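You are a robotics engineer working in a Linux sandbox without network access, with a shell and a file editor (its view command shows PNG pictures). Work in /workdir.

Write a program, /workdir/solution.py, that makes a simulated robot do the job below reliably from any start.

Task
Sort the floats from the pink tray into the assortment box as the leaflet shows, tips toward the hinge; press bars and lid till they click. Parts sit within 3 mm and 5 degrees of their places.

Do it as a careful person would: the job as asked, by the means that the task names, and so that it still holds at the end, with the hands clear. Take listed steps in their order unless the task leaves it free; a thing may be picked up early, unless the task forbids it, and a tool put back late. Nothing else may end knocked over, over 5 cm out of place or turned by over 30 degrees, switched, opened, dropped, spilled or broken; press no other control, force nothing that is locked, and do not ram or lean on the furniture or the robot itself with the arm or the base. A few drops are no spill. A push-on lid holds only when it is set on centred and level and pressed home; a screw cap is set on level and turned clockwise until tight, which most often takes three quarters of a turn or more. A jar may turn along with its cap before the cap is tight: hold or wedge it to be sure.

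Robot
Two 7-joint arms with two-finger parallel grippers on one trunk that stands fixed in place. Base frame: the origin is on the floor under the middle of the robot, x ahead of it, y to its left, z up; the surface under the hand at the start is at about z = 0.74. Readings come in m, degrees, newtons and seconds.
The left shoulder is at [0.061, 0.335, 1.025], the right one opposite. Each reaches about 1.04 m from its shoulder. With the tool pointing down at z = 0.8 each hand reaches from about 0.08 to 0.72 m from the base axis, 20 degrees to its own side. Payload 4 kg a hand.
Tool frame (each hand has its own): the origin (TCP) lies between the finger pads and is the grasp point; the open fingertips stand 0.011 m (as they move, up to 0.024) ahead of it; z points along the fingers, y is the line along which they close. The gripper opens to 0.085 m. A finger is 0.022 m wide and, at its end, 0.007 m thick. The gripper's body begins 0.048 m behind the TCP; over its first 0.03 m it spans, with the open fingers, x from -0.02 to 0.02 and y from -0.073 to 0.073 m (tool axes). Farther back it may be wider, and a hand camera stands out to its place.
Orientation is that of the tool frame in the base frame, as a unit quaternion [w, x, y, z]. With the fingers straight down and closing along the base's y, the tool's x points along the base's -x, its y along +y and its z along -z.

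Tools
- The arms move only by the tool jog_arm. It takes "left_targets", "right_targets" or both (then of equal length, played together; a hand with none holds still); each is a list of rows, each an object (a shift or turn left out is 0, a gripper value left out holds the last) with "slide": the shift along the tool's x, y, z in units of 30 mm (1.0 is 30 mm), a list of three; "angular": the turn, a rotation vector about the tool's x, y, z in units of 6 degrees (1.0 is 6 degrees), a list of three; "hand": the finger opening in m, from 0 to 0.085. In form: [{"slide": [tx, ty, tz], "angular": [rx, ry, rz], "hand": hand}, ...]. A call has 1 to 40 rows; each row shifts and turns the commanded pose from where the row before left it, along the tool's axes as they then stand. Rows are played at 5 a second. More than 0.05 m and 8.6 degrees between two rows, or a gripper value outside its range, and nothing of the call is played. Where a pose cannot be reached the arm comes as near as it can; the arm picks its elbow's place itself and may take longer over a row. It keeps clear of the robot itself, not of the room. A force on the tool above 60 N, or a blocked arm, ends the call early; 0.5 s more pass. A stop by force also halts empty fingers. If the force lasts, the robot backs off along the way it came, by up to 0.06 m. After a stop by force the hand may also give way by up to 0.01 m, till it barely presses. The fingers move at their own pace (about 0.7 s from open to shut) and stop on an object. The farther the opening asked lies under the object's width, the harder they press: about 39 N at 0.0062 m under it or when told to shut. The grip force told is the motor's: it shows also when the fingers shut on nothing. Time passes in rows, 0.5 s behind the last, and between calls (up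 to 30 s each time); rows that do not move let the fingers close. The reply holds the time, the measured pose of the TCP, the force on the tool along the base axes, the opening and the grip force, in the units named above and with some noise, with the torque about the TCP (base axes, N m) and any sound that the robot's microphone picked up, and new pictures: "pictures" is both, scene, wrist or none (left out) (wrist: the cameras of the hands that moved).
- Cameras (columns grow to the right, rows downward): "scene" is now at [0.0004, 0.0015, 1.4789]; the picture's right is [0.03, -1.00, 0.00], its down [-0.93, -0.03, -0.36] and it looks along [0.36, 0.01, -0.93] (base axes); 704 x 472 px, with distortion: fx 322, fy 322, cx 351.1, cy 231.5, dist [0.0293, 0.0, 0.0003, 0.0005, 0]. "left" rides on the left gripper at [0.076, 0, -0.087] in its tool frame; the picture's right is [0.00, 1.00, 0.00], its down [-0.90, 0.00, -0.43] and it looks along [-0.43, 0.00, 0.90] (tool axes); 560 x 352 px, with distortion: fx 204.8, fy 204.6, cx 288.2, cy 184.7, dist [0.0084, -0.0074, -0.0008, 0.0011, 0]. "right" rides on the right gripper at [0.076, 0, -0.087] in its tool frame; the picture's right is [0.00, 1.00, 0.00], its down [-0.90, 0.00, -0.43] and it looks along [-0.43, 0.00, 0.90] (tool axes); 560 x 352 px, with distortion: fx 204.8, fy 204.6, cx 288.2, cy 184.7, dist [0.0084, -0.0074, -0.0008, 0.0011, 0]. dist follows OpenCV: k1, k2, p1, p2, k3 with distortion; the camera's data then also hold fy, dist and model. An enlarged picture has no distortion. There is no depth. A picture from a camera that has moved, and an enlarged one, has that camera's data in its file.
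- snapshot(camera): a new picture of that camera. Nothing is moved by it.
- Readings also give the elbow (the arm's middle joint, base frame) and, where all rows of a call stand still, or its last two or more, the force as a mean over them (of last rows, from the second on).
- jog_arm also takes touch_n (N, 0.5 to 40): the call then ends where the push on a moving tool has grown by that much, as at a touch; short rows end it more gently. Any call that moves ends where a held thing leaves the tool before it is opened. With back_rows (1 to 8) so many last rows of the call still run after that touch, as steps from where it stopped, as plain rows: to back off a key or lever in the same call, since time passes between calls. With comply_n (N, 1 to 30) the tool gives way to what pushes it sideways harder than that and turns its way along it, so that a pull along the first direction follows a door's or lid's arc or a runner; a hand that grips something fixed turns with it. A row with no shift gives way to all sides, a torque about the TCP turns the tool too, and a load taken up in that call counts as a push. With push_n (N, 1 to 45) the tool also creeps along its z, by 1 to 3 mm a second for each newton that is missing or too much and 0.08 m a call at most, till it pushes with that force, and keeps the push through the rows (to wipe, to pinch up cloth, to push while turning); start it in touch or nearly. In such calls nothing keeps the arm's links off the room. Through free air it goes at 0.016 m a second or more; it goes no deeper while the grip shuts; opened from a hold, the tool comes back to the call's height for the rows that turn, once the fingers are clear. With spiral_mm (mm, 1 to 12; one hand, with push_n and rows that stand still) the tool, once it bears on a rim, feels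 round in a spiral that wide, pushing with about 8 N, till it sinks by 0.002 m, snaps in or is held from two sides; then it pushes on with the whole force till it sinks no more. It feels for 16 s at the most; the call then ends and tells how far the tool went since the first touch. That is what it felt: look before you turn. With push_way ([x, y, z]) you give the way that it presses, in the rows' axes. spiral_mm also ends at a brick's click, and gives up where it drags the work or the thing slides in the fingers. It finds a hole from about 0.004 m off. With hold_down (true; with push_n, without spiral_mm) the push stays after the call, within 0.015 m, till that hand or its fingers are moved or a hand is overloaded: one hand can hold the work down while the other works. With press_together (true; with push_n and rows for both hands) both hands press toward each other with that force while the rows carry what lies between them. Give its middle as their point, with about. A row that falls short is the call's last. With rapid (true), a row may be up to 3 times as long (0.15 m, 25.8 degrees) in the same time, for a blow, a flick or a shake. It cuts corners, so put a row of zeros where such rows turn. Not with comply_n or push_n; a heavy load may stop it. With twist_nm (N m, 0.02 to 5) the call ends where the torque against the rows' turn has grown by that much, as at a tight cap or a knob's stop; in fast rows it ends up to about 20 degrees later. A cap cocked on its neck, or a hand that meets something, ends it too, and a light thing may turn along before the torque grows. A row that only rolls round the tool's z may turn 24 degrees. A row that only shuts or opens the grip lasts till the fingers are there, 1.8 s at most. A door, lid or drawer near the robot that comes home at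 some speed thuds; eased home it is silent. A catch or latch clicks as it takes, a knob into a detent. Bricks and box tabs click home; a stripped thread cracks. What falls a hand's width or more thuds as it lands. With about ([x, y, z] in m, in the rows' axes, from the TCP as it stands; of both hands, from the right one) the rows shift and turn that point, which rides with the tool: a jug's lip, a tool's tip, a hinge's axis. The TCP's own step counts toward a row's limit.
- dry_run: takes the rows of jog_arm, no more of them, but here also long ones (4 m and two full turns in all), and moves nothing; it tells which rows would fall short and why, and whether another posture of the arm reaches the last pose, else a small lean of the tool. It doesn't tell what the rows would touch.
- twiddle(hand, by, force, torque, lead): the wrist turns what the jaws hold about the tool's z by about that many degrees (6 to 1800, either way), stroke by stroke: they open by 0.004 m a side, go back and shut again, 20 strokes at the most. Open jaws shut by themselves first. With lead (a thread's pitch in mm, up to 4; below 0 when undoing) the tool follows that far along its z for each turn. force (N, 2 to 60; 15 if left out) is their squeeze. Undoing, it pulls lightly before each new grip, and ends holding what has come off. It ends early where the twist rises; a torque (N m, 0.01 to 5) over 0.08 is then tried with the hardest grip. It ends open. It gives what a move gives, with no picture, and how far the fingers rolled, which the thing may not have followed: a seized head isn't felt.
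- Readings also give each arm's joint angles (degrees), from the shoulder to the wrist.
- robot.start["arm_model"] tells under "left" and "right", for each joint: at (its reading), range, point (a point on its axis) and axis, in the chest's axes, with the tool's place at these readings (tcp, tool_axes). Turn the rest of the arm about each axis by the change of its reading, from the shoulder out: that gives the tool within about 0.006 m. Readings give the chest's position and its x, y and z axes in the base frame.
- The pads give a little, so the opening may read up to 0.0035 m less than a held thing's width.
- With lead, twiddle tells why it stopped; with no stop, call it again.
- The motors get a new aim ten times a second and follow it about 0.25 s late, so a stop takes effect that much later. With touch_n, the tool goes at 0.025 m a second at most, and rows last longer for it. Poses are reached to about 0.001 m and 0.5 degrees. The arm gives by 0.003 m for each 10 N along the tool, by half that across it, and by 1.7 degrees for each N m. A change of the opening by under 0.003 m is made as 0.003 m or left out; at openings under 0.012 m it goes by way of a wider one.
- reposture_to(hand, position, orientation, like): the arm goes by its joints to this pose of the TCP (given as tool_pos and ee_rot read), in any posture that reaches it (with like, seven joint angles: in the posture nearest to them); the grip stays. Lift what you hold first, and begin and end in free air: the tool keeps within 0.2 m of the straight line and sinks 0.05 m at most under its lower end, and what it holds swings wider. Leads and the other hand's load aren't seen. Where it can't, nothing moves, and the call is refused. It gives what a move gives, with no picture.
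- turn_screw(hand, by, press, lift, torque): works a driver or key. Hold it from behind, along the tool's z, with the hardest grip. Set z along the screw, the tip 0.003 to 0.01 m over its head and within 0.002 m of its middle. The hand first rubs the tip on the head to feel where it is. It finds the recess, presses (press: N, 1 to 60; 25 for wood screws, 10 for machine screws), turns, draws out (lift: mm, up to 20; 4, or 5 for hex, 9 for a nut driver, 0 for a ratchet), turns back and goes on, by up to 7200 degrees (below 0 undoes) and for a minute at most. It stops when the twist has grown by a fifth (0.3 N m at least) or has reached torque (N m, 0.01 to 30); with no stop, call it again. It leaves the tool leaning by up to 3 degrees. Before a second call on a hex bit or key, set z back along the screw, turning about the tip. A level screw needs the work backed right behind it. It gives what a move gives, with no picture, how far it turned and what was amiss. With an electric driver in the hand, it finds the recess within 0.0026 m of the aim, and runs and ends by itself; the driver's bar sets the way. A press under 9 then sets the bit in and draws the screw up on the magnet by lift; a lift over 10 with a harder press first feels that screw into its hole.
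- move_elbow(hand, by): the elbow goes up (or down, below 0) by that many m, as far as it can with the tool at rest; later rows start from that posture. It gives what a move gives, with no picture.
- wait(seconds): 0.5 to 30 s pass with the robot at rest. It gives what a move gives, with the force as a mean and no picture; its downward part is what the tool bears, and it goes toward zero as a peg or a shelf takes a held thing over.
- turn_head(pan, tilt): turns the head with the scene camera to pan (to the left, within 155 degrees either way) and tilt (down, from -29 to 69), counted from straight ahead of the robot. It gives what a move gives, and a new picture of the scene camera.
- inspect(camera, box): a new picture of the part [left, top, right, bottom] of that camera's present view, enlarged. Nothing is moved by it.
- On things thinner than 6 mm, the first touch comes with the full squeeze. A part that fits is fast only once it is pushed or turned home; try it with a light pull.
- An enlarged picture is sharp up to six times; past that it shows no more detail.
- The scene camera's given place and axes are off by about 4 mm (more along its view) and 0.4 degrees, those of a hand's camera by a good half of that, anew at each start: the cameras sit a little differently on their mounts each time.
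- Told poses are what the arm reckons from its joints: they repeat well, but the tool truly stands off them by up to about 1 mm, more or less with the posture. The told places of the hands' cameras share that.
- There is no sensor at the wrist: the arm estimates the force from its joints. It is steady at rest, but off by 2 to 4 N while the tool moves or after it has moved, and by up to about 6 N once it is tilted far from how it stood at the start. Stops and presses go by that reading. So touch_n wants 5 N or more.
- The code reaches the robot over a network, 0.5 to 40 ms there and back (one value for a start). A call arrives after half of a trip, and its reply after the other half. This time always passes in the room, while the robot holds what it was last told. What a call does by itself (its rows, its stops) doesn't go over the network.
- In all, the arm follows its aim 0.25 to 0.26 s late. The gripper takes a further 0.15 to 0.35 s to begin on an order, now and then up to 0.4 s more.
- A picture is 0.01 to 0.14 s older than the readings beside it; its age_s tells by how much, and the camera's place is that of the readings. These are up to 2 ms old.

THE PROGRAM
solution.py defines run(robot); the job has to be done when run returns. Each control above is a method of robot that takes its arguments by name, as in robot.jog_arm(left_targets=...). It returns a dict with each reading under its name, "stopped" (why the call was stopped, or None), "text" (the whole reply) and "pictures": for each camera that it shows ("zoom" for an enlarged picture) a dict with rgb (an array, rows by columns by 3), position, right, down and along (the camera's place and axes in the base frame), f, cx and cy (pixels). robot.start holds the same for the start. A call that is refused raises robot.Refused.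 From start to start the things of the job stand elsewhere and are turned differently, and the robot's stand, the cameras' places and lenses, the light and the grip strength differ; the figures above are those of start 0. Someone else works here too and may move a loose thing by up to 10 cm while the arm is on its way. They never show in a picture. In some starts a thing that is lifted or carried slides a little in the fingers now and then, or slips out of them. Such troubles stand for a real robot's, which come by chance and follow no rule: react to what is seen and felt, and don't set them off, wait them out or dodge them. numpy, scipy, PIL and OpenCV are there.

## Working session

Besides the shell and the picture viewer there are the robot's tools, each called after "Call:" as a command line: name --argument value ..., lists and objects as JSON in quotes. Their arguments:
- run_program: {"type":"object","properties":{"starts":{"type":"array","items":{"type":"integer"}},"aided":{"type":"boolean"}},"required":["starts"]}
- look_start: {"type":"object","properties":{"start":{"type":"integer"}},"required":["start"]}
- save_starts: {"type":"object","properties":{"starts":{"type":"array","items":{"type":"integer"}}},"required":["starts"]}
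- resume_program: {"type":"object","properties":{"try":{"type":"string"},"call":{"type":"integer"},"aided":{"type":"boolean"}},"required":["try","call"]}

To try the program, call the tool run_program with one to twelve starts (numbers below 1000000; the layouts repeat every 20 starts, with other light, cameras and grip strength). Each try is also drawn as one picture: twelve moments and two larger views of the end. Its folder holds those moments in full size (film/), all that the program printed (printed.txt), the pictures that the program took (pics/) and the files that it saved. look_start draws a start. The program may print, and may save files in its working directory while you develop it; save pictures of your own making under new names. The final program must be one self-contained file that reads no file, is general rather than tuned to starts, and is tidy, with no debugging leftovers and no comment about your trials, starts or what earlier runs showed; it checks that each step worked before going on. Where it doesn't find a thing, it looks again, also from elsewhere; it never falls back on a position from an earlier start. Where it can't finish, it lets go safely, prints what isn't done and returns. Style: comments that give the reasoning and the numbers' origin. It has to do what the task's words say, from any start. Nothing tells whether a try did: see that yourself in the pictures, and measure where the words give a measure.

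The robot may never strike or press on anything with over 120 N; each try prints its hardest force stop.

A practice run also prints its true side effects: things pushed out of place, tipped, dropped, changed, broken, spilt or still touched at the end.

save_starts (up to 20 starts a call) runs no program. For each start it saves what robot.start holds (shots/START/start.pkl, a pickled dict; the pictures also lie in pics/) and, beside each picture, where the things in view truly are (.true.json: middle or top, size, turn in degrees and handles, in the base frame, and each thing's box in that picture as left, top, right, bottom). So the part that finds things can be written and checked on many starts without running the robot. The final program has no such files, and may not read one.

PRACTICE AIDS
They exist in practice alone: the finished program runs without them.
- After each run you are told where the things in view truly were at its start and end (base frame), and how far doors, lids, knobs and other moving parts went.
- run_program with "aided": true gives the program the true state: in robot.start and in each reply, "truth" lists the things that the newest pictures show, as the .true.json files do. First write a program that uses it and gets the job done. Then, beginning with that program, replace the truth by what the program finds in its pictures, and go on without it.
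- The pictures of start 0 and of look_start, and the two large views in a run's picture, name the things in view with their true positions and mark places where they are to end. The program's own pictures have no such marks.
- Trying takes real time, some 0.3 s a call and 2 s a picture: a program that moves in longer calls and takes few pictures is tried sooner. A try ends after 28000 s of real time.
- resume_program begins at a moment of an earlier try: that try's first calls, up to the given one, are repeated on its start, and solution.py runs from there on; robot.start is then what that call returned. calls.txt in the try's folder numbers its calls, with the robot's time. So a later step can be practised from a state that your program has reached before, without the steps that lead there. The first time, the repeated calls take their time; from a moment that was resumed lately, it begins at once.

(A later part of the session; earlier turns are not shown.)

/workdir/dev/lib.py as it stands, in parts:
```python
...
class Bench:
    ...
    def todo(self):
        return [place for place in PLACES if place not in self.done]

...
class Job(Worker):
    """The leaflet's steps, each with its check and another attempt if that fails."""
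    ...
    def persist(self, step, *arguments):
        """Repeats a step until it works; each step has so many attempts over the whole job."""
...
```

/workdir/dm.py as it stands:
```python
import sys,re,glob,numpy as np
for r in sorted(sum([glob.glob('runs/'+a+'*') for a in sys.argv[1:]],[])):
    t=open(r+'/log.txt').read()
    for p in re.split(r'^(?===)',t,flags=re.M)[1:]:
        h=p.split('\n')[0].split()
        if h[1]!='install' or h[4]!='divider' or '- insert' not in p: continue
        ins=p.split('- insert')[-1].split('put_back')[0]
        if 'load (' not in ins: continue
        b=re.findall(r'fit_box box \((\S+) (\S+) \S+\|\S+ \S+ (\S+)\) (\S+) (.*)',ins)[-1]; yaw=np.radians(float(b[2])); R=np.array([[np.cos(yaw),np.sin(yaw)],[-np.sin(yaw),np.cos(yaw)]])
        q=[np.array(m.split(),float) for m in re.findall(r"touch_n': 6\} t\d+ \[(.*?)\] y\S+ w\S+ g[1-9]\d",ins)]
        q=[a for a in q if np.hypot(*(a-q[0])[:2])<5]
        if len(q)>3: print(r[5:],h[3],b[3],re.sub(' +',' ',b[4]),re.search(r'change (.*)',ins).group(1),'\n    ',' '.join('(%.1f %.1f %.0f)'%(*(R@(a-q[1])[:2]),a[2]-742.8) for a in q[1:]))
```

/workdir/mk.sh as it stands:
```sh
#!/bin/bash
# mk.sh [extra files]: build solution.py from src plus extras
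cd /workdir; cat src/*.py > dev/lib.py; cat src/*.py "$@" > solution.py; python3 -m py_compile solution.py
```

View /workdir/val/036_end.png

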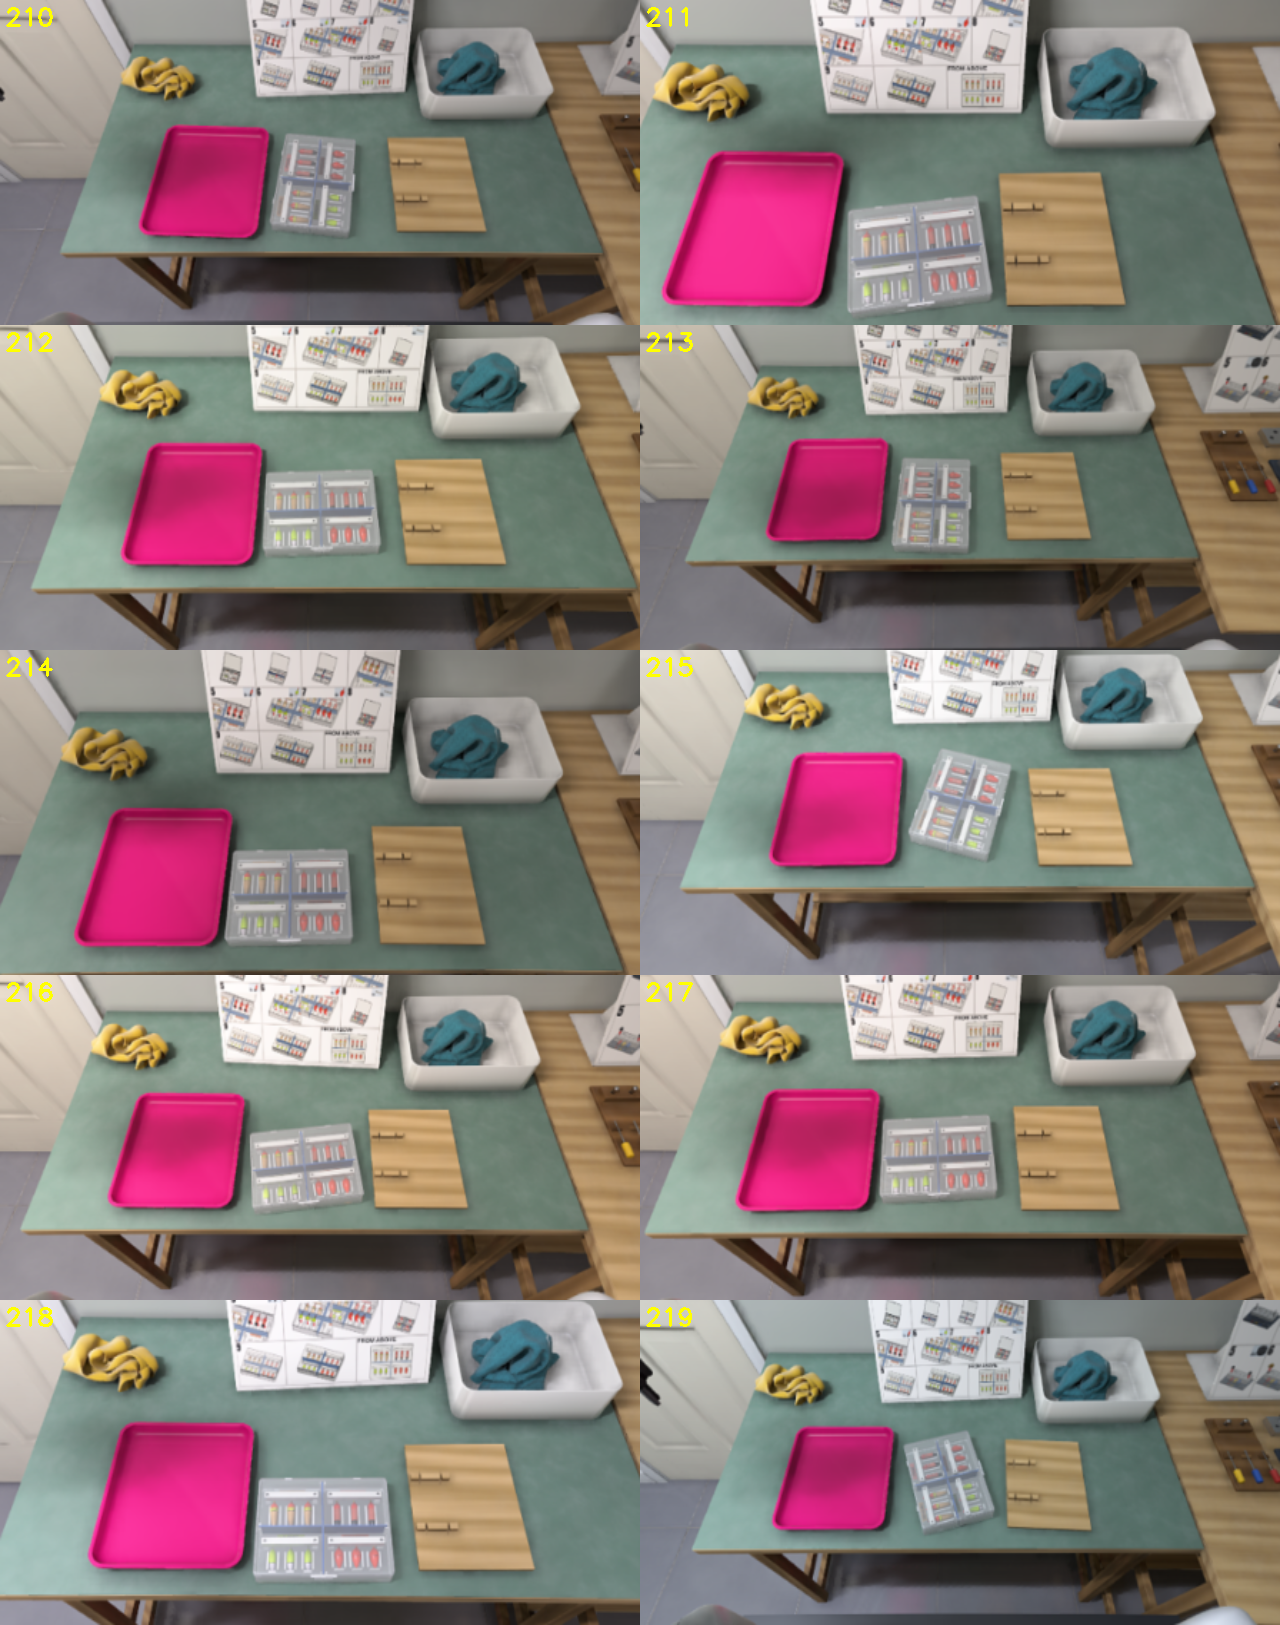

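```bash
cd /workdir; cat dev/nofloat.py; cat dev/dropdiv.py; cat > dev/divonly.py <<'EOF'


def _w(self):
    for arm in self.arms:
        self.persist(self.calibrate, arm)
    self.persist(self.find_box)
    self.persist(self.view_box, self.left)
    while len(self.bench.done) < 2:
        self.persist(self.install, self.bench.todo[0])
Job.work=_w
EOF
./mk.sh dev/hook.py dev/divonly.py
```

```text
PLACES[:]=PLACES[:3]+KEEPERS
_SEED,_MOST,_FROM=1,2,0.1; _CHANCE=lambda part:1
PLACES[:]=PLACES[:2]
Job.close_lid=lambda s:setattr(s.bench,"lid_open",False)
Job.return_tray=lambda s:None
```

Call:
run_program --starts '[203,208,214,219,216,211]' --aided true

```text
start 203: the program ran to its end; ended at 143 s after 79 calls; force stops 0; side effects: none; picture: runs/037_start203/film.png
truly, at the start (base frame, m): assortment box middle [0.392, 0.093, 0.757], turned -86.0 degrees; big wooden float middle [0.523, 0.282, 0.751], turned -7.0 degrees; big wooden float middle [0.523, 0.393, 0.751], turned 13.0 degrees; big wooden float middle [0.351, 0.282, 0.751], turned -169.0 degrees; big pink float middle [0.523, 0.338, 0.75], turned 170.0 degrees; big pink float middle [0.523, 0.447, 0.75], turned -7.0 degrees; big pink float middle [0.351, 0.338, 0.75], turned 7.0 degrees; big lime float middle [0.438, 0.447, 0.751], turned 177.0 degrees; big lime float middle [0.352, 0.392, 0.751], turned 178.0 degrees; big lime float middle [0.35, 0.448, 0.751], turned -16.0 degrees; big orange float middle [0.435, 0.393, 0.753], turned -3.0 degrees; big orange float middle [0.435, 0.283, 0.753], turned -13.0 degrees; big orange float middle [0.435, 0.337, 0.753], turned 14.0 degrees; long divider middle [0.422, -0.095, 0.761], turned 0.0 degrees; short divider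 middle [0.422, -0.135, 0.761], turned 0.0 degrees; keeper bar middle [0.357, -0.195, 0.754], turned 0.0 degrees
truly, at the end (base frame, m): assortment box middle [0.391, 0.092, 0.757], turned -87.0 degrees; big wooden float middle [0.523, 0.282, 0.751], turned -7.0 degrees; big wooden float middle [0.523, 0.393, 0.751], turned 13.0 degrees; big wooden float middle [0.351, 0.282, 0.751], turned -169.0 degrees; big pink float middle [0.523, 0.338, 0.75], turned 170.0 degrees; big pink float middle [0.523, 0.447, 0.75], turned -7.0 degrees; big pink float middle [0.351, 0.338, 0.75], turned 7.0 degrees; big lime float middle [0.438, 0.447, 0.751], turned 177.0 degrees; big lime float middle [0.352, 0.392, 0.751], turned 178.0 degrees; big lime float middle [0.35, 0.448, 0.751], turned -16.0 degrees; big orange float middle [0.435, 0.393, 0.753], turned -3.0 degrees; big orange float middle [0.435, 0.283, 0.753], turned -13.0 degrees; big orange float middle [0.435, 0.337, 0.753], turned 14.0 degrees; long divider middle [0.392, 0.092, 0.756], turned 93.0 degrees; short divider middle [0.392, 0.092, 0.756], turned 3.0 degrees; keeper bar middle [0.357, -0.195, 0.754], turned 0.0 degrees
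Not done: wooden float, wooden float, wooden float, pink float, pink float, pink float, lime float, lime float, lime float, orange float, orange float, orange float, keeper bar, keeper bar, keeper bar, keeper bar, lid

start 208: the program ran to its end; ended at 247 s after 150 calls; force stops 0; side effects: none; picture: runs/037_start208/film.png
truly, at the start (base frame, m): assortment box middle [0.419, -0.03, 0.757], turned -91.0 degrees; big wooden float middle [0.563, 0.177, 0.751], turned -10.0 degrees; big wooden float middle [0.569, 0.287, 0.751], turned 9.0 degrees; big wooden float middle [0.39, 0.187, 0.751], turned -173.0 degrees; big pink float middle [0.565, 0.232, 0.75], turned 167.0 degrees; big pink float middle [0.572, 0.342, 0.75], turned -10.0 degrees; big pink float middle [0.394, 0.242, 0.75], turned 4.0 degrees; big lime float middle [0.487, 0.347, 0.751], turned 174.0 degrees; big lime float middle [0.398, 0.297, 0.751], turned 174.0 degrees; big lime float middle [0.4, 0.352, 0.751], turned -19.0 degrees; big orange float middle [0.481, 0.292, 0.753], turned -6.0 degrees; big orange float middle [0.475, 0.182, 0.753], turned -16.0 degrees; big orange float middle [0.481, 0.246, 0.753], turned -136.0 degrees; long divider middle [0.472, -0.195, 0.761], turned 0.0 degrees; short divider middle [0.472, -0.235, 0.761], turned 0.0 degrees; keeper bar middle [0.348, -0.262, 0.754], turned -84.0 degrees
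truly, at the end (base frame, m): assortment box middle [0.419, -0.028, 0.757], turned -92.0 degrees; big wooden float middle [0.563, 0.177, 0.751], turned -10.0 degrees; big wooden float middle [0.569, 0.287, 0.751], turned 9.0 degrees; big wooden float middle [0.39, 0.187, 0.751], turned -173.0 degrees; big pink float middle [0.565, 0.232, 0.75], turned 167.0 degrees; big pink float middle [0.572, 0.342, 0.75], turned -10.0 degrees; big pink float middle [0.394, 0.242, 0.75], turned 4.0 degrees; big lime float middle [0.487, 0.347, 0.751], turned 174.0 degrees; big lime float middle [0.398, 0.297, 0.751], turned 174.0 degrees; big lime float middle [0.4, 0.352, 0.751], turned -19.0 degrees; big orange float middle [0.481, 0.292, 0.753], turned -6.0 degrees; big orange float middle [0.475, 0.182, 0.753], turned -16.0 degrees; big orange float middle [0.481, 0.246, 0.753], turned -136.0 degrees; long divider middle [0.42, -0.027, 0.756], turned 88.0 degrees; short divider middle [0.419, -0.028, 0.756], turned -2.0 degrees; keeper bar middle [0.348, -0.262, 0.754], turned -84.0 degrees
Trying again: the long divider does not go down into its place.
Not done: wooden float, wooden float, wooden float, pink float, pink float, pink float, lime float, lime float, lime float, orange float, orange float, orange float, keeper bar, keeper bar, keeper bar, keeper bar, lid

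start 214: the program ran to its end; ended at 141 s after 83 calls; force stops 0; side effects: none; picture: runs/037_start214/film.png
truly, at the start (base frame, m): assortment box middle [0.331, 0.045, 0.757], turned -89.0 degrees; big wooden float middle [0.473, 0.232, 0.751], turned -7.0 degrees; big wooden float middle [0.473, 0.343, 0.751], turned 13.0 degrees; big wooden float middle [0.301, 0.232, 0.751], turned -169.0 degrees; big pink float middle [0.473, 0.288, 0.75], turned 170.0 degrees; big pink float middle [0.473, 0.397, 0.75], turned -7.0 degrees; big pink float middle [0.301, 0.288, 0.75], turned 7.0 degrees; big lime float middle [0.388, 0.397, 0.751], turned 177.0 degrees; big lime float middle [0.302, 0.342, 0.751], turned 178.0 degrees; big lime float middle [0.3, 0.398, 0.751], turned -16.0 degrees; big orange float middle [0.385, 0.343, 0.753], turned -3.0 degrees; big orange float middle [0.385, 0.233, 0.753], turned -13.0 degrees; big orange float middle [0.385, 0.287, 0.753], turned 14.0 degrees; long divider middle [0.372, -0.145, 0.761], turned 0.0 degrees; short divider middle [0.372, -0.185, 0.761], turned 0.0 degrees; keeper bar middle [0.261, -0.353, 0.746], turned 161.0 degrees
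truly, at the end (base frame, m): assortment box middle [0.332, 0.046, 0.757], turned -89.0 degrees; big wooden float middle [0.473, 0.232, 0.751], turned -7.0 degrees; big wooden float middle [0.473, 0.343, 0.751], turned 13.0 degrees; big wooden float middle [0.301, 0.232, 0.751], turned -169.0 degrees; big pink float middle [0.473, 0.288, 0.75], turned 170.0 degrees; big pink float middle [0.473, 0.397, 0.75], turned -7.0 degrees; big pink float middle [0.301, 0.288, 0.75], turned 7.0 degrees; big lime float middle [0.388, 0.397, 0.751], turned 177.0 degrees; big lime float middle [0.302, 0.342, 0.751], turned 178.0 degrees; big lime float middle [0.3, 0.398, 0.751], turned -16.0 degrees; big orange float middle [0.385, 0.343, 0.753], turned -3.0 degrees; big orange float middle [0.385, 0.233, 0.753], turned -13.0 degrees; big orange float middle [0.385, 0.287, 0.753], turned 14.0 degrees; long divider middle [0.333, 0.047, 0.756], turned 91.0 degrees; short divider middle [0.333, 0.046, 0.756], turned 1.0 degrees; keeper bar middle [0.261, -0.353, 0.746], turned 161.0 degrees
Not done: wooden float, wooden float, wooden float, pink float, pink float, pink float, lime float, lime float, lime float, orange float, orange float, orange float, keeper bar, keeper bar, keeper bar, keeper bar, lid

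start 219: the program ran to its end; ended at 160 s after 91 calls; force stops 0; side effects: none; picture: runs/037_start219/film.png
truly, at the start (base frame, m): assortment box middle [0.468, 0.029, 0.757], turned 17.0 degrees; big wooden float middle [0.573, 0.232, 0.751], turned -7.0 degrees; big wooden float middle [0.573, 0.343, 0.751], turned 13.0 degrees; big wooden float middle [0.401, 0.232, 0.751], turned -169.0 degrees; big pink float middle [0.573, 0.288, 0.75], turned 170.0 degrees; big pink float middle [0.573, 0.397, 0.75], turned -7.0 degrees; big pink float middle [0.401, 0.288, 0.75], turned 7.0 degrees; big lime float middle [0.488, 0.397, 0.751], turned 177.0 degrees; big lime float middle [0.402, 0.342, 0.751], turned 178.0 degrees; big lime float middle [0.4, 0.398, 0.751], turned -16.0 degrees; big orange float middle [0.499, 0.342, 0.753], turned -122.0 degrees; big orange float middle [0.485, 0.233, 0.753], turned -13.0 degrees; big orange float middle [0.485, 0.287, 0.753], turned 14.0 degrees; long divider middle [0.476, -0.138, 0.761], turned -3.0 degrees; short divider middle [0.475, -0.178, 0.761], turned -3.0 degrees; keeper bar middle [0.41, -0.21, 0.754], turned -6.0 degrees
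truly, at the end (base frame, m): assortment box middle [0.47, 0.027, 0.757], turned 16.0 degrees; big wooden float middle [0.573, 0.232, 0.751], turned -7.0 degrees; big wooden float middle [0.573, 0.343, 0.751], turned 13.0 degrees; big wooden float middle [0.401, 0.232, 0.751], turned -169.0 degrees; big pink float middle [0.573, 0.288, 0.75], turned 170.0 degrees; big pink float middle [0.573, 0.397, 0.75], turned -7.0 degrees; big pink float middle [0.401, 0.288, 0.75], turned 7.0 degrees; big lime float middle [0.488, 0.397, 0.751], turned 177.0 degrees; big lime float middle [0.402, 0.342, 0.751], turned 178.0 degrees; big lime float middle [0.4, 0.398, 0.751], turned -16.0 degrees; big orange float middle [0.499, 0.342, 0.753], turned -122.0 degrees; big orange float middle [0.485, 0.233, 0.753], turned -13.0 degrees; big orange float middle [0.485, 0.287, 0.753], turned 14.0 degrees; long divider middle [0.47, 0.027, 0.756], turned -164.0 degrees; short divider middle [0.47, 0.027, 0.756], turned 106.0 degrees; keeper bar middle [0.41, -0.21, 0.754], turned -6.0 degrees
Not done: wooden float, wooden float, wooden float, pink float, pink float, pink float, lime float, lime float, lime float, orange float, orange float, orange float, keeper bar, keeper bar, keeper bar, keeper bar, lid

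start 216: the program ran to its end; ended at 130 s after 69 calls; force stops 0; side effects: none; picture: runs/037_start216/film.png
truly, at the start (base frame, m): assortment box middle [0.43, 0.029, 0.757], turned -83.0 degrees; big wooden float middle [0.573, 0.233, 0.751], turned -7.0 degrees; big wooden float middle [0.573, 0.343, 0.751], turned 13.0 degrees; big wooden float middle [0.4, 0.233, 0.751], turned -169.0 degrees; big pink float middle [0.573, 0.288, 0.75], turned 170.0 degrees; big pink float middle [0.573, 0.398, 0.75], turned -7.0 degrees; big pink float middle [0.401, 0.288, 0.75], turned 7.0 degrees; big lime float middle [0.488, 0.398, 0.751], turned 177.0 degrees; big lime float middle [0.402, 0.343, 0.751], turned 178.0 degrees; big lime float middle [0.4, 0.398, 0.751], turned -16.0 degrees; big orange float middle [0.501, 0.339, 0.753], turned -106.0 degrees; big orange float middle [0.485, 0.233, 0.753], turned -13.0 degrees; big orange float middle [0.485, 0.287, 0.753], turned 14.0 degrees; long divider middle [0.472, -0.145, 0.761], turned 0.0 degrees; short divider middle [0.472, -0.185, 0.761], turned 0.0 degrees; keeper bar middle [0.449, -0.35, 0.746], turned -169.0 degrees
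truly, at the end (base frame, m): assortment box middle [0.43, 0.028, 0.757], turned -84.0 degrees; big wooden float middle [0.573, 0.233, 0.751], turned -7.0 degrees; big wooden float middle [0.573, 0.343, 0.751], turned 13.0 degrees; big wooden float middle [0.4, 0.233, 0.751], turned -169.0 degrees; big pink float middle [0.573, 0.288, 0.75], turned 170.0 degrees; big pink float middle [0.573, 0.398, 0.75], turned -7.0 degrees; big pink float middle [0.401, 0.288, 0.75], turned 7.0 degrees; big lime float middle [0.488, 0.398, 0.751], turned 177.0 degrees; big lime float middle [0.402, 0.343, 0.751], turned 178.0 degrees; big lime float middle [0.4, 0.398, 0.751], turned -16.0 degrees; big orange float middle [0.501, 0.339, 0.753], turned -106.0 degrees; big orange float middle [0.485, 0.233, 0.753], turned -13.0 degrees; big orange float middle [0.485, 0.287, 0.753], turned 14.0 degrees; long divider middle [0.43, 0.028, 0.756], turned 96.0 degrees; short divider middle [0.43, 0.028, 0.756], turned 6.0 degrees; keeper bar middle [0.449, -0.35, 0.746], turned -169.0 degrees
Not done: wooden float, wooden float, wooden float, pink float, pink float, pink float, lime float, lime float, lime float, orange float, orange float, orange float, keeper bar, keeper bar, keeper bar, keeper bar, lid

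start 211: the program ran to its end; ended at 163 s after 99 calls; force stops 0; side effects: none; picture: runs/037_start211/film.png
truly, at the start (base frame, m): assortment box middle [0.326, 0.073, 0.757], turned -84.0 degrees; big wooden float middle [0.475, 0.281, 0.751], turned -8.0 degrees; big wooden float middle [0.477, 0.391, 0.751], turned 12.0 degrees; big wooden float middle [0.302, 0.284, 0.751], turned -170.0 degrees; big pink float middle [0.475, 0.336, 0.75], turned 169.0 degrees; big pink float middle [0.478, 0.446, 0.75], turned -8.0 degrees; big pink float middle [0.304, 0.339, 0.75], turned 6.0 degrees; big lime float middle [0.392, 0.447, 0.751], turned 176.0 degrees; big lime float middle [0.305, 0.394, 0.751], turned 177.0 degrees; big lime float middle [0.305, 0.449, 0.751], turned -17.0 degrees; big orange float middle [0.389, 0.392, 0.753], turned -4.0 degrees; big orange float middle [0.387, 0.283, 0.753], turned -14.0 degrees; big orange float middle [0.404, 0.336, 0.753], turned 40.0 degrees; long divider middle [0.372, -0.095, 0.761], turned 0.0 degrees; short divider middle [0.372, -0.135, 0.761], turned 0.0 degrees; keeper bar middle [0.309, -0.323, 0.746], turned 158.0 degrees
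truly, at the end (base frame, m): assortment box middle [0.325, 0.073, 0.757], turned -84.0 degrees; big wooden float middle [0.475, 0.281, 0.751], turned -8.0 degrees; big wooden float middle [0.477, 0.391, 0.751], turned 12.0 degrees; big wooden float middle [0.302, 0.284, 0.751], turned -170.0 degrees; big pink float middle [0.475, 0.336, 0.75], turned 169.0 degrees; big pink float middle [0.478, 0.446, 0.75], turned -8.0 degrees; big pink float middle [0.304, 0.339, 0.75], turned 6.0 degrees; big lime float middle [0.392, 0.447, 0.751], turned 176.0 degrees; big lime float middle [0.305, 0.394, 0.751], turned 177.0 degrees; big lime float middle [0.305, 0.449, 0.751], turned -17.0 degrees; big orange float middle [0.389, 0.392, 0.753], turned -4.0 degrees; big orange float middle [0.387, 0.283, 0.753], turned -14.0 degrees; big orange float middle [0.404, 0.336, 0.753], turned 40.0 degrees; long divider middle [0.325, 0.073, 0.756], turned 96.0 degrees; short divider middle [0.325, 0.073, 0.756], turned 6.0 degrees; keeper bar middle [0.309, -0.323, 0.746], turned 158.0 degrees
Not done: wooden float, wooden float, wooden float, pink float, pink float, pink float, lime float, lime float, lime float, orange float, orange float, orange float, keeper bar, keeper bar, keeper bar, keeper bar, lid
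```

```bash
cd /workdir; ./mk.sh; md5sum solution.py; python3 dm.py 037 034 033 031; sed -n '/== install 0/,/put_back/p' runs/037_start208/log.txt | cut -c1-170 | head -110
```

```text
7ee4a2f136070f16bdff54ffa3fde4e8  solution.py
031_start103 short 4.00 err [ 0.4 -0.1 -14.2] 0 (0.1 -0.2 -0.0|0.0 0.1 -0.4) 
     (0.0 0.0 51) (-0.2 -0.8 51) (1.2 0.5 51) (-1.0 0.3 51) (0.3 1.7 51) (0.1 -1.4 51) (1.1 -0.1 51) (-2.2 0.2 51) (0.3 1.8 51)
031_start110 short 3.81 err [ -0.5 1.5 -14.2] -0 (0.1 -0.1 0.0|0.0 0.2 -0.4) 
     (0.0 0.0 53) (0.3 -1.8 53) (0.0 0.0 53) (-1.1 -0.5 53) (0.4 0.0 53) (-0.4 -2.0 53) (2.0 -0.9 40)
031_start113 short 4.00 err [ 0.5 1.3 -14.2] -0 (-0.1 0.0 0.0|0.0 0.2 0.1) 
     (0.0 0.0 52) (1.0 -1.3 52) (1.1 -0.2 52) (0.0 -0.2 52) (1.1 0.3 52) (1.2 -1.9 52) (1.8 -0.9 39)
031_start114 long 2.25 err [ 1.5 -0.6 -14.2] 0 (-0.1 -0.1 -0.0|0.0 0.1 -0.1) 
     (0.0 0.0 69) (-0.7 -0.4 47) (-0.3 -1.4 39)
031_start118 long 2.25 err [ 0.4 -0.8 -14.2] -0 (-0.4 -0.1 -0.0|0.0 0.0 -0.1) 
     (0.0 0.0 61) (1.2 -1.0 61) (1.2 0.3 61) (0.3 0.3 61) (1.3 1.7 61) (0.8 -0.8 61) (2.3 0.2 61) (-0.3 0.6 41)
031_start118 short 4.00 err [ 0.5 -0.1 -14.2] -0 (-0.1 0.1 0.0|-0.0 -0.1 0.1) 
     (0.0 0.0 52) (0.4 -0.9 52) (0.5 -0.1 39)
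033_start105 short 4.00 err [ 0.9 0.1 -14.2] 0 (-0.1 0.0 0.2|-0.0 0.5 -0.3) 
     (0.0 0.0 52) (-1.1 0.1 52) (0.5 -0.3 39)
033_start109 short 4.00 err [ -0.1 0. -14.2] -0 (0.2 -0.1 -0.1|0.0 -0.0 0.3) 
     (0.0 0.0 51) (-0.3 -1.0 52) (0.2 -0.3 38)
033_start115 short 4.00 err [ 0.4 0.3 -14.2] 0 (0.1 -0.0 0.0|0.0 0.1 -0.1) 
     (0.0 0.0 51) (0.3 -0.2 51) (0.9 0.7 38)
033_start117 short 4.00 err [ 0.9 0.6 -14.2] 0 (-0.1 -0.1 0.1|0.0 0.4 -0.0) 
     (0.0 0.0 52) (0.5 0.2 52) (1.0 0.2 52) (0.1 1.3 52) (-1.0 0.6 51) (1.3 -0.1 52) (1.4 1.2 40)
034_start104 short 4.00 err [ 0.1 0.1 -14.2] -0 (0.1 0.0 0.0|0.0 0.2 -0.0) 
     (0.0 0.0 51) (-0.1 -0.7 51) (0.9 0.7 51) (0.2 1.2 51) (-0.9 0.2 51) (1.3 -0.6 51) (1.0 1.0 51) (-1.2 1.1 51) (-1.1 -0.6 51) (-0.2 -1.3 51) (1.7 0.5 50) (-0.2 1.3 51) (-1.4 0.1 38)
034_start108 long 2.32 err [ 1. -0.9 -14.2] -1 (-0.1 0.0 -0.0|-0.0 0.1 -0.1) 
     (0.0 0.0 47) (-0.9 -1.6 47) (0.1 -0.6 47) (-0.7 -0.3 47) (-1.7 -1.6 38)
034_start108 short 4.00 err [ 0.3 -0. -14.2] -0 (0.1 -0.0 -0.0|0.0 0.2 0.1) 
     (0.0 0.0 68) (0.8 -2.1 51) (-0.0 -2.5 38)
037_start208 long 2.25 err [ 0.6 0.2 -14.2] -1 (-0.1 -0.1 0.0|0.0 -0.0 -0.1) 
     (0.0 0.0 53) (1.3 -0.3 49) (1.1 -0.9 48) (1.9 -0.4 49) (0.8 -0.2 48) (-0.4 -0.9 48) (1.6 -1.2 48) (1.7 -0.0 48) (0.2 0.0 48) (0.3 -1.2 47) (1.4 -2.1 47) (1.5 -1.3 47) (0.2 0.3 46) (-0.8 -0.6 46)
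037_start211 short 4.00 err [ 0.5 0.1 -14.2] -0 (-0.1 -0.2 -0.1|0.0 -0.1 0.4) 
     (0.0 0.0 66) (-0.6 -0.6 66) (0.0 0.1 52) (0.7 -0.8 52) (1.1 0.3 52) (-0.0 0.6 52) (-0.5 -0.2 39)
037_start219 short 4.00 err [ -0.2 0.8 -14.2] -0 (-1.9 -0.0 -0.1|0.0 -0.1 0.3) 
     (0.0 0.0 76) (-0.2 -0.9 76) (0.3 -0.4 75) (-0.5 1.4 56) (0.0 -0.5 45) (0.1 -0.8 44)
== install 0 long divider #15 real 22
   jog#16 l 18  t28 [ 399.8  550.1 1060.4] y-120 w85.1 g0 F [-0.4 -1.2 -1.3] j [-35  13  -3 152]  
   jog#17 r 12  t31 [ 467.7 -195.2  904. ] y90 w85.1 g0 F [ 0.7 -1.9  2.3] j [  7  26 -14  64]  
  view v008_peer
   seen + long divider (472.1 -194.5 761.6|-0.3 0.0 -180.0) 1.00 err [0.1 0.5 0.6] 0
   seen + short divider (472.0 -234.8 761.2|0.0 0.0 -179.9) 0.95 err [0.  0.2 0.2] 0
   seen - keeper bar* (345.2 -256.8 749.5|4.8 -4.5 92.3) 0.58 err [-2.8  5.2 -4.5] -4
   seen - keeper bar* (518.9 -297.9 749.0|1.3 -2.3 1.6) 0.65 err [170.9 -35.9  -5. ] 86
   seen + keeper bar (538.1 -301.1 744.9|0.3 -0.3 0.2) 0.68 err [190.1 -39.1  -9.1] 84
   seen - keeper bar* (324.1 -319.1 753.9|-4.9 3.8 55.2) 0.47 err [-23.9 -57.1  -0.1] -41
   seen - keeper bar* (374.2 -143.0 758.3|-7.6 -5.2 179.3) 0.48 err [ 26.2 119.    4.3] 83
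   seen - keeper bar* (537.5 -346.7 752.1|-0.0 -1.6 1.6) 0.44 err [189.5 -84.7  -1.9] 86
  grasp ('(30.0 0.0 25.5|180.0 0.0 0.0)', 15, True, 0.0)
   jog#19 r 15  t36 [ 442.5 -194.5  822.4] y180 w14.7 g0 F [2.  0.  4.9] j [ -4  36 -34 132]  
  view v009_pick
  fit pick long divider (472.1 -194.7 761.4|0.0 0.0 -180.0) 0.99 d (0.1 0.2 -0.2|-0.0 0.2 0.0) err [0.1 0.3 0.4] 0
  fit pick long divider (472.1 -194.7 761.4|0.0 0.0 -180.0) 1.00 d (-0.0 0.1 0.0|0.0 0.0 -0.0) err [0.1 0.3 0.4] 0
   jog#21 r 12 {'touch_n': 6} t38 [ 442.6 -194.4  787.6] y180 w14.7 g0 F [ 0.3 -0.5  3. ] j [ -1  40 -30 129]  
   jog#22 r 1  t40 [ 442.8 -194.4  787.7] y180 w2.9 g25 F [ 0.9 -1.7  2.7] j [ -1  39 -30 128]  
   jog#23 r 1  t40 [ 442.8 -194.5  787.7] y180 w2.9 g25 F [ 1.1 -1.9  2.8] j [ -1  39 -30 128]  
   jog#24 r 5  t42 [ 442.8 -194.9  823. ] y180 w2.9 g25 F [-0.1  0.   2.6] j [ -4  36 -34 132]  
 - insert  0 long divider #24 real 39
   elbow [9.5, 32.3, -13.8, 111.7, 12.1, 37.4, 149.0] [0.4427, -0.1945, 0.8227] 43.5
   jog#26 r 1  t44 [ 442.2 -194.9  848.5] y180 w2.9 g25 F [ 1.1 -0.2 -0.1] j [  8  29 -15 149]  
   jog#27 r 39  t53 [419.9 -58.9 828.9] y-92 w2.9 g25 F [0.4 0.9 2.7] j [ 72  45  57 -86]  
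  view v010_insert
  fit_box box (419.6 -29.8 742.8|-0.0 -0.0 -91.8) 2.25 err [  0.6   0.2 -14.2] -1
  view v011_measure_load
  load (-29.2 0.1 26.5|-180.0 -0.0 0.6) change (-0.1 -0.1 0.0|0.0 -0.0 -0.1)
   jog#30 r 1  t54 [419.9 -58.9 829. ] y-92 w2.9 g24 F [0.3 1.  2.7] j [ 72  45  57 -86]  
   jog#31 r 3 {'touch_n': 6} t55 [419.4 -59.2 818.2] y-92 w2.9 g24 F [ 1.5 -0.1  3.4] j [ 71  46  56 -85]  
   jog#32 r 2  t56 [419.6 -58.7 818.7] y-92 w2.9 g24 F [ 1.2 -0.2  3.1] j [ 71  46  56 -85]  
   jog#33 r 2  t56 [418.3 -58.7 818.7] y-92 w2.9 g25 F [0.9 0.2 2.5] j [ 71  46  56 -85]  
   jog#34 r 25 {'touch_n': 6} t61 [418.9 -58.3 796. ] y-92 w2.9 g25 F [ 0.7 -1.9  3.8] j [ 70  48  53 -83] stopped in row 19 (right hand): touch 
   jog#35 r 3  t62 [417.9 -59.5 798.6] y-92 w2.9 g25 F [0.7 0.3 1. ] j [ 70  47  54 -83]  
   jog#36 r 11 {'touch_n': 6} t64 [418.6 -59.6 791.6] y-92 w2.9 g25 F [2.2 0.  3.3] j [ 70  48  53 -83] stopped in row 7 (right hand): touch 
   jog#37 r 3  t65 [416.7 -58.6 793.4] y-92 w2.9 g25 F [1.5 0.1 1. ] j [ 70  48  53 -83]  
   jog#38 r 2  t66 [416.7 -58.6 793.4] y-92 w2.9 g25 F [1.5 0.1 1.1] j [ 70  48  53 -83]  
   jog#39 r 2  t67 [417.6 -59.6 794.5] y-92 w2.9 g25 F [0.6 0.4 0.7] j [ 70  48  53 -83]  
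   jog#40 r 9 {'touch_n': 6} t68 [418.  -59.4 791. ] y-92 w2.9 g25 F [ 0.1 -0.5  3.1] j [ 70  48  53 -83] stopped in row 5 (right hand): touch 
   jog#41 r 3  t69 [417.3 -59.4 793.8] y-92 w2.9 g25 F [ 0.1 -1.2  0.8] j [ 70  48  53 -83]  
   jog#42 r 2  t70 [417.3 -59.4 793.6] y-92 w2.9 g25 F [ 0.1 -1.1  0.8] j [ 70  48  53 -83]  
   jog#43 r 2  t71 [418.3 -60.4 793.6] y-92 w2.9 g24 F [-0.1  0.1  0.6] j [ 70  48  53 -83]  
   jog#44 r 8 {'touch_n': 6} t73 [418.4 -60.2 791.6] y-92 w2.9 g25 F [-0.6  0.9  2.5] j [ 70  48  53 -83] stopped in row 4 (right hand): touch 
   jog#45 r 3  t74 [418.5 -59.3 793.7] y-92 w2.9 g25 F [0.1 1.1 1.7] j [ 70  48  53 -84]  
   jog#46 r 9 {'touch_n': 6} t76 [418.7 -59.1 790.4] y-92 w2.9 g25 F [-0.3 -0.6  3.3] j [ 70  48  53 -84] stopped in row 6 (right hand): touch 
   jog#47 r 3  t77 [417.6 -58.4 793. ] y-92 w2.9 g25 F [1.2 0.  1.7] j [ 70  48  53 -83]  
   jog#48 r 8 {'touch_n': 6} t78 [418.  -57.9 790.7] y-92 w2.9 g24 F [-0.6 -0.3  2.9] j [ 70  48  53 -84] stopped in row 5 (right hand): touch 
   jog#49 r 3  t79 [416.8 -60.1 793. ] y-92 w2.9 g25 F [ 0.4 -0.5  0.6] j [ 70  48  53 -83]  
   jog#50 r 2  t80 [416.9 -60.1 792.9] y-92 w2.9 g25 F [ 0.4 -0.7  0.6] j [ 70  48  53 -83]  
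   jog#51 r 2  t81 [416.9 -60.1 792.9] y-92 w2.9 g26 F [ 0.4 -0.8  0.6] j [ 70  48  53 -83]  
   jog#52 r 8 {'touch_n': 6} t82 [417.6 -59.9 790.6] y-92 w2.9 g25 F [-1.7  0.9  3.1] j [ 70  48  53 -83] stopped in row 4 (right hand): touch 
   jog#53 r 3  t84 [418.9 -59.7 793.2] y-92 w2.9 g25 F [-0.7  1.2  2.9] j [ 70  48  53 -83]  
   jog#54 r 8 {'touch_n': 6} t85 [418.8 -60.  790.3] y-92 w2.9 g25 F [0.  0.2 2.8] j [ 70  48  53 -84] stopped in row 5 (right hand): touch 
   jog#55 r 3  t86 [418.5 -57.4 792.8] y-91 w2.9 g24 F [-0.4  1.2  1.1] j [ 70  48  53 -84]  
   jog#56 r 2  t87 [418.6 -58.5 792.7] y-92 w2.9 g25 F [-0.7  2.1  1.4] j [ 70  48  52 -83]  
   jog#57 r 8 {'touch_n': 6} t89 [418.9 -58.5 790.5] y-92 w2.9 g25 F [-0.4  0.5  4.8] j [ 70  48  52 -84] stopped in row 5 (right hand): touch 
   jog#58 r 3  t90 [416.7 -58.4 792.8] y-92 w2.9 g25 F [1.2 0.1 3.1] j [ 70  48  52 -84]  
   jog#59 r 2  t91 [416.7 -58.4 792.7] y-92 w2.9 g25 F [0.9 0.2 3.1] j [ 70  48  52 -84]  
   jog#60 r 2  t92 [417.9 -58.6 792.7] y-92 w2.9 g24 F [-0.4  1.1  3.3] j [ 70  48  52 -84]  
   jog#61 r 8 {'touch_n': 6} t93 [417.7 -58.6 790.1] y-92 w2.9 g25 F [-0.1  0.   4.3] j [ 70  48  52 -84] stopped in row 6 (right hand): touch 
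   jog#62 r 3  t94 [416.5 -58.5 792.5] y-92 w2.9 g25 F [0.9 0.9 0.1] j [ 70  48  52 -84]  
   jog#63 r 2  t95 [416.5 -58.5 792.5] y-92 w2.9 g25 F [0.7 0.8 0.2] j [ 70  48  52 -84]  
   jog#64 r 2  t96 [416.5 -59.6 792.7] y-92 w2.9 g25 F [0.5 1.2 0.8] j [ 70  48  52 -83]  
   jog#65 r 8 {'touch_n': 6} t98 [416.8 -59.6 790.2] y-92 w2.9 g25 F [-0.4  0.4  3.7] j [ 70  48  52 -84] stopped in row 5 (right hand): touch 
   jog#66 r 3  t99 [417.7 -60.9 792.5] y-92 w2.9 g25 F [-0.7  1.   2. ] j [ 69  48  52 -83]  
   jog#67 r 2  t100 [417.6 -60.8 792.4] y-92 w2.9 g25 F [-0.6  0.8  2. ] j [ 69  48  52 -83]  
   jog#68 r 2  t100 [417.7 -59.7 792.2] y-92 w2.9 g25 F [-0.3  0.3  2.3] j [ 69  48  52 -84]  
   jog#69 r 8 {'touch_n': 6} t102 [417.6 -59.8 789.8] y-92 w2.9 g25 F [-0.5 -0.7  3.8] j [ 69  48  52 -84] stopped in row 5 (right hand): touch 
   jog#70 r 3  t103 [420.1 -59.5 792.3] y-92 w2.9 g26 F [-2.1  0.5  1. ] j [ 69  48  52 -84]  
   jog#71 r 2  t104 [419.9 -59.5 792.2] y-92 w2.9 g25 F [-1.9  0.6  0.9] j [ 69  48  52 -84]  
   jog#72 r 2  t105 [418.8 -58.7 791.9] y-92 w2.9 g25 F [-1.1 -0.9  0.6] j [ 69  48  52 -84]  
   jog#73 r 7 {'touch_n': 6} t107 [419.2 -58.5 789. ] y-92 w2.9 g25 F [ 0.9 -0.7  1.8] j [ 69  48  52 -84] stopped in row 5 (right hand): touch 
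   jog#74 r 3  t108 [418.4 -58.8 792.1] y-92 w2.9 g25 F [0.4 0.5 0.7] j [ 69  48  52 -84]  
   jog#75 r 2  t109 [418.4 -57.5 791.8] y-92 w2.9 g25 F [0.3 0.2 1.3] j [ 69  48  52 -84]  
   jog#76 r 7 {'touch_n': 6} t110 [418.3 -57.5 789.2] y-92 w2.9 g25 F [-0.8  0.5  2.4] j [ 69  48  52 -84] stopped in row 5 (right hand): touch 
   jog#77 r 8  t112 [417.7 -58.  849.7] y-92 w2.9 g25 F [ 1.  -0.3 -0.3] j [ 72  42  57 -89]  
 - put_back  #77 real 153
== install 0 long divider #88 real 183
 - check_box 0 long divider #88 real 183
   elbow [2.7, 33.4, -23.8, 111.8, 21.1, 38.8, 140.1] [0.4417, -0.1948, 0.8248] 139.3
   jog#90 r 8  t142 [471.5  26.9 873.4] y178 w6.1 g0 F [ 1.   0.  -0.1] j [ 27  43 -23 123]  
  view v012_view_box
  fit_box box (419.5 -27.2 742.8|-0.0 -0.0 -91.8) 4.00 err [  0.5   0.8 -14.2] 0
   seen - lime float (410.9 40.5 750.2|-3.6 -2.9 -102.2) 0.57 err [  12.9 -256.5   -0.8] 84
   seen - lime float (411.6 15.6 750.6|2.8 -3.2 74.2) 0.53 err [  13.6 -281.4   -0.4] 80
   seen - orange float (406.5 -84.0 751.9|5.9 -5.3 96.0) 0.49 err [ -68.5 -266.    -1.1] -68
   seen - orange float (492.6 -83.4 751.4|-5.6 -5.4 -87.9) 0.46 err [  17.6 -265.4   -1.6] -72
   jog#92 r 5  t145 [467.5 -87.7 873.2] y178 w6.1 g0 F [ 1.3 -1.2  1.2] j [ 14  35 -24 132]  
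  view v013_view_box
  fit_box box (419.6 -27.5 742.8|-0.0 -0.0 -91.9) 4.00 err [  0.6   0.5 -14.2] 0
   seen - lime float (409.8 16.7 750.1|3.0 -3.3 94.8) 0.55 err [  11.8 -280.3   -0.9] -79
   seen - lime float (413.7 36.4 750.3|-3.0 -3.2 -83.1) 0.52 err [  15.7 -260.6   -0.7] -77
   seen - orange float (406.8 -87.6 751.8|5.8 -5.3 96.6) 0.51 err [ -68.2 -269.6   -1.2] -67
   jog#94 r 14  t150 [ 472.2 -195.2  892.3] y90 w6.1 g0 F [-1.4  0.4  0.6] j [17 26 -1 71]  
  view v014_peer
   seen + long divider (472.3 -194.1 761.6|-0.1 0.0 179.8) 0.98 err [0.3 0.9 0.6] -0
   seen + short divider (472.1 -234.7 761.0|0.0 0.0 -179.9) 0.98 err [ 0.1  0.3 -0. ] 0
   seen + keeper bar (348.6 -258.8 754.9|-3.7 1.7 97.9) 0.75 err [0.6 3.2 0.9] 2
   seen + keeper bar* (535.2 -292.4 755.5|1.9 -2.9 2.1) 0.67 err [187.2 -30.4   1.5] 86
   seen - keeper bar* (346.8 -272.5 750.0|-0.7 1.7 96.6) 0.60 err [ -1.2 -10.5  -4. ] 1
  grasp ('(30.0 0.0 25.5|180.0 0.0 0.0)', 15, True, 0.0)
   jog#96 r 14  t154 [ 442.1 -194.2  822.5] y180 w14.7 g0 F [0.8 0.2 2.4] j [  2  33 -23 140]  
  view v015_pick
  fit pick long divider (472.4 -194.5 760.7|-0.7 0.0 179.9) 0.91 d (-0.1 0.4 -0.9|0.0 0.4 0.1) err [ 0.4  0.5 -0.3] -0
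  fit pick long divider (472.4 -194.6 760.7|-0.7 0.0 179.8) 1.00 d (0.0 0.2 -0.0|0.0 -0.0 -0.1) err [ 0.4  0.4 -0.3] -0
   jog#98 r 13 {'touch_n': 6} t158 [ 442.1 -194.1  785.9] y180 w14.7 g0 F [0.5 0.4 3.4] j [  5  37 -20 137]  
   jog#99 r 1  t159 [ 442.1 -194.2  786.2] y180 w2.9 g25 F [0.5 0.3 3.4] j [  5  37 -20 137]  
   jog#100 r 1  t159 [ 442.1 -194.2  786.1] y180 w2.9 g25 F [0.6 0.4 3.9] j [  5  37 -20 137]  
   jog#101 r 5  t161 [ 442.2 -194.3  822.2] y180 w2.9 g25 F [-0.1  0.7  0.9] j [  2  33 -23 139]  
```

```bash
cd /workdir; ls runs/036_start219/pics/*.png | head -75 | xargs -n1 basename | tr '\n' ' '; python3 - <<'EOF'
import cv2,glob,numpy as np
fs=sorted(glob.glob('/workdir/runs/036_start219/pics/*.png'),key=lambda f:int(f.split('/')[-1].split('_')[0]))
fs=[f for f in fs if 'zoom' in f][11:53]
ims=[]
for f in fs:
    im=cv2.imread(f); h,w=im.shape[:2]; s=min(260/w,210/h); im=cv2.resize(im,(int(w*s),int(h*s)),interpolation=cv2.INTER_AREA)
    c=np.zeros((212,262,3),np.uint8); c[:im.shape[0],:im.shape[1]]=im; cv2.putText(c,f.split('/')[-1].split('_')[0],(3,18),0,.6,(0,255,255),2); ims.append(c)
cv2.imwrite('/workdir/val/219.png',np.vstack([np.hstack(ims[i:i+6]) for i in range(0,42,6)]))
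EOF
```

```text
000_left.png 000_right.png 000_scene.png 005_zoom.png 009_zoom.png 010_scene.png 011_zoom.png 012_zoom.png 013_zoom.png 016_zoom.png 023_zoom.png 028_zoom.png 030_zoom.png 041_zoom.png 042_zoom.png 094_zoom.png 097_zoom.png 1003_zoom.png 1006_zoom.png 1010_zoom.png 1021_zoom.png 1022_zoom.png 1039_zoom.png 1044_zoom.png 1046_zoom.png 1056_zoom.png 1057_zoom.png 1072_zoom.png 1077_scene.png 1078_zoom.png 1079_zoom.png 107_zoom.png 1080_zoom.png 1084_zoom.png 1088_zoom.png 1090_zoom.png 1099_zoom.png 1100_zoom.png 110_zoom.png 1118_zoom.png 1121_zoom.png 1142_zoom.png 1156_zoom.png 115_scene.png 116_zoom.png 117_zoom.png 118_zoom.png 120_zoom.png 123_zoom.png 132_zoom.png 155_zoom.png 156_zoom.png 225_zoom.png 227_zoom.png 234_zoom.png 236_zoom.png 245_zoom.png 246_zoom.png 293_zoom.png 295_zoom.png 297_zoom.png 299_zoom.png 308_zoom.png 309_zoom.png 366_zoom.png 368_zoom.png 372_zoom.png 376_zoom.png 386_zoom.png 387_zoom.png 470_zoom.png 473_zoom.png 476_zoom.png 480_zoom.png 489_zoom.png 
```

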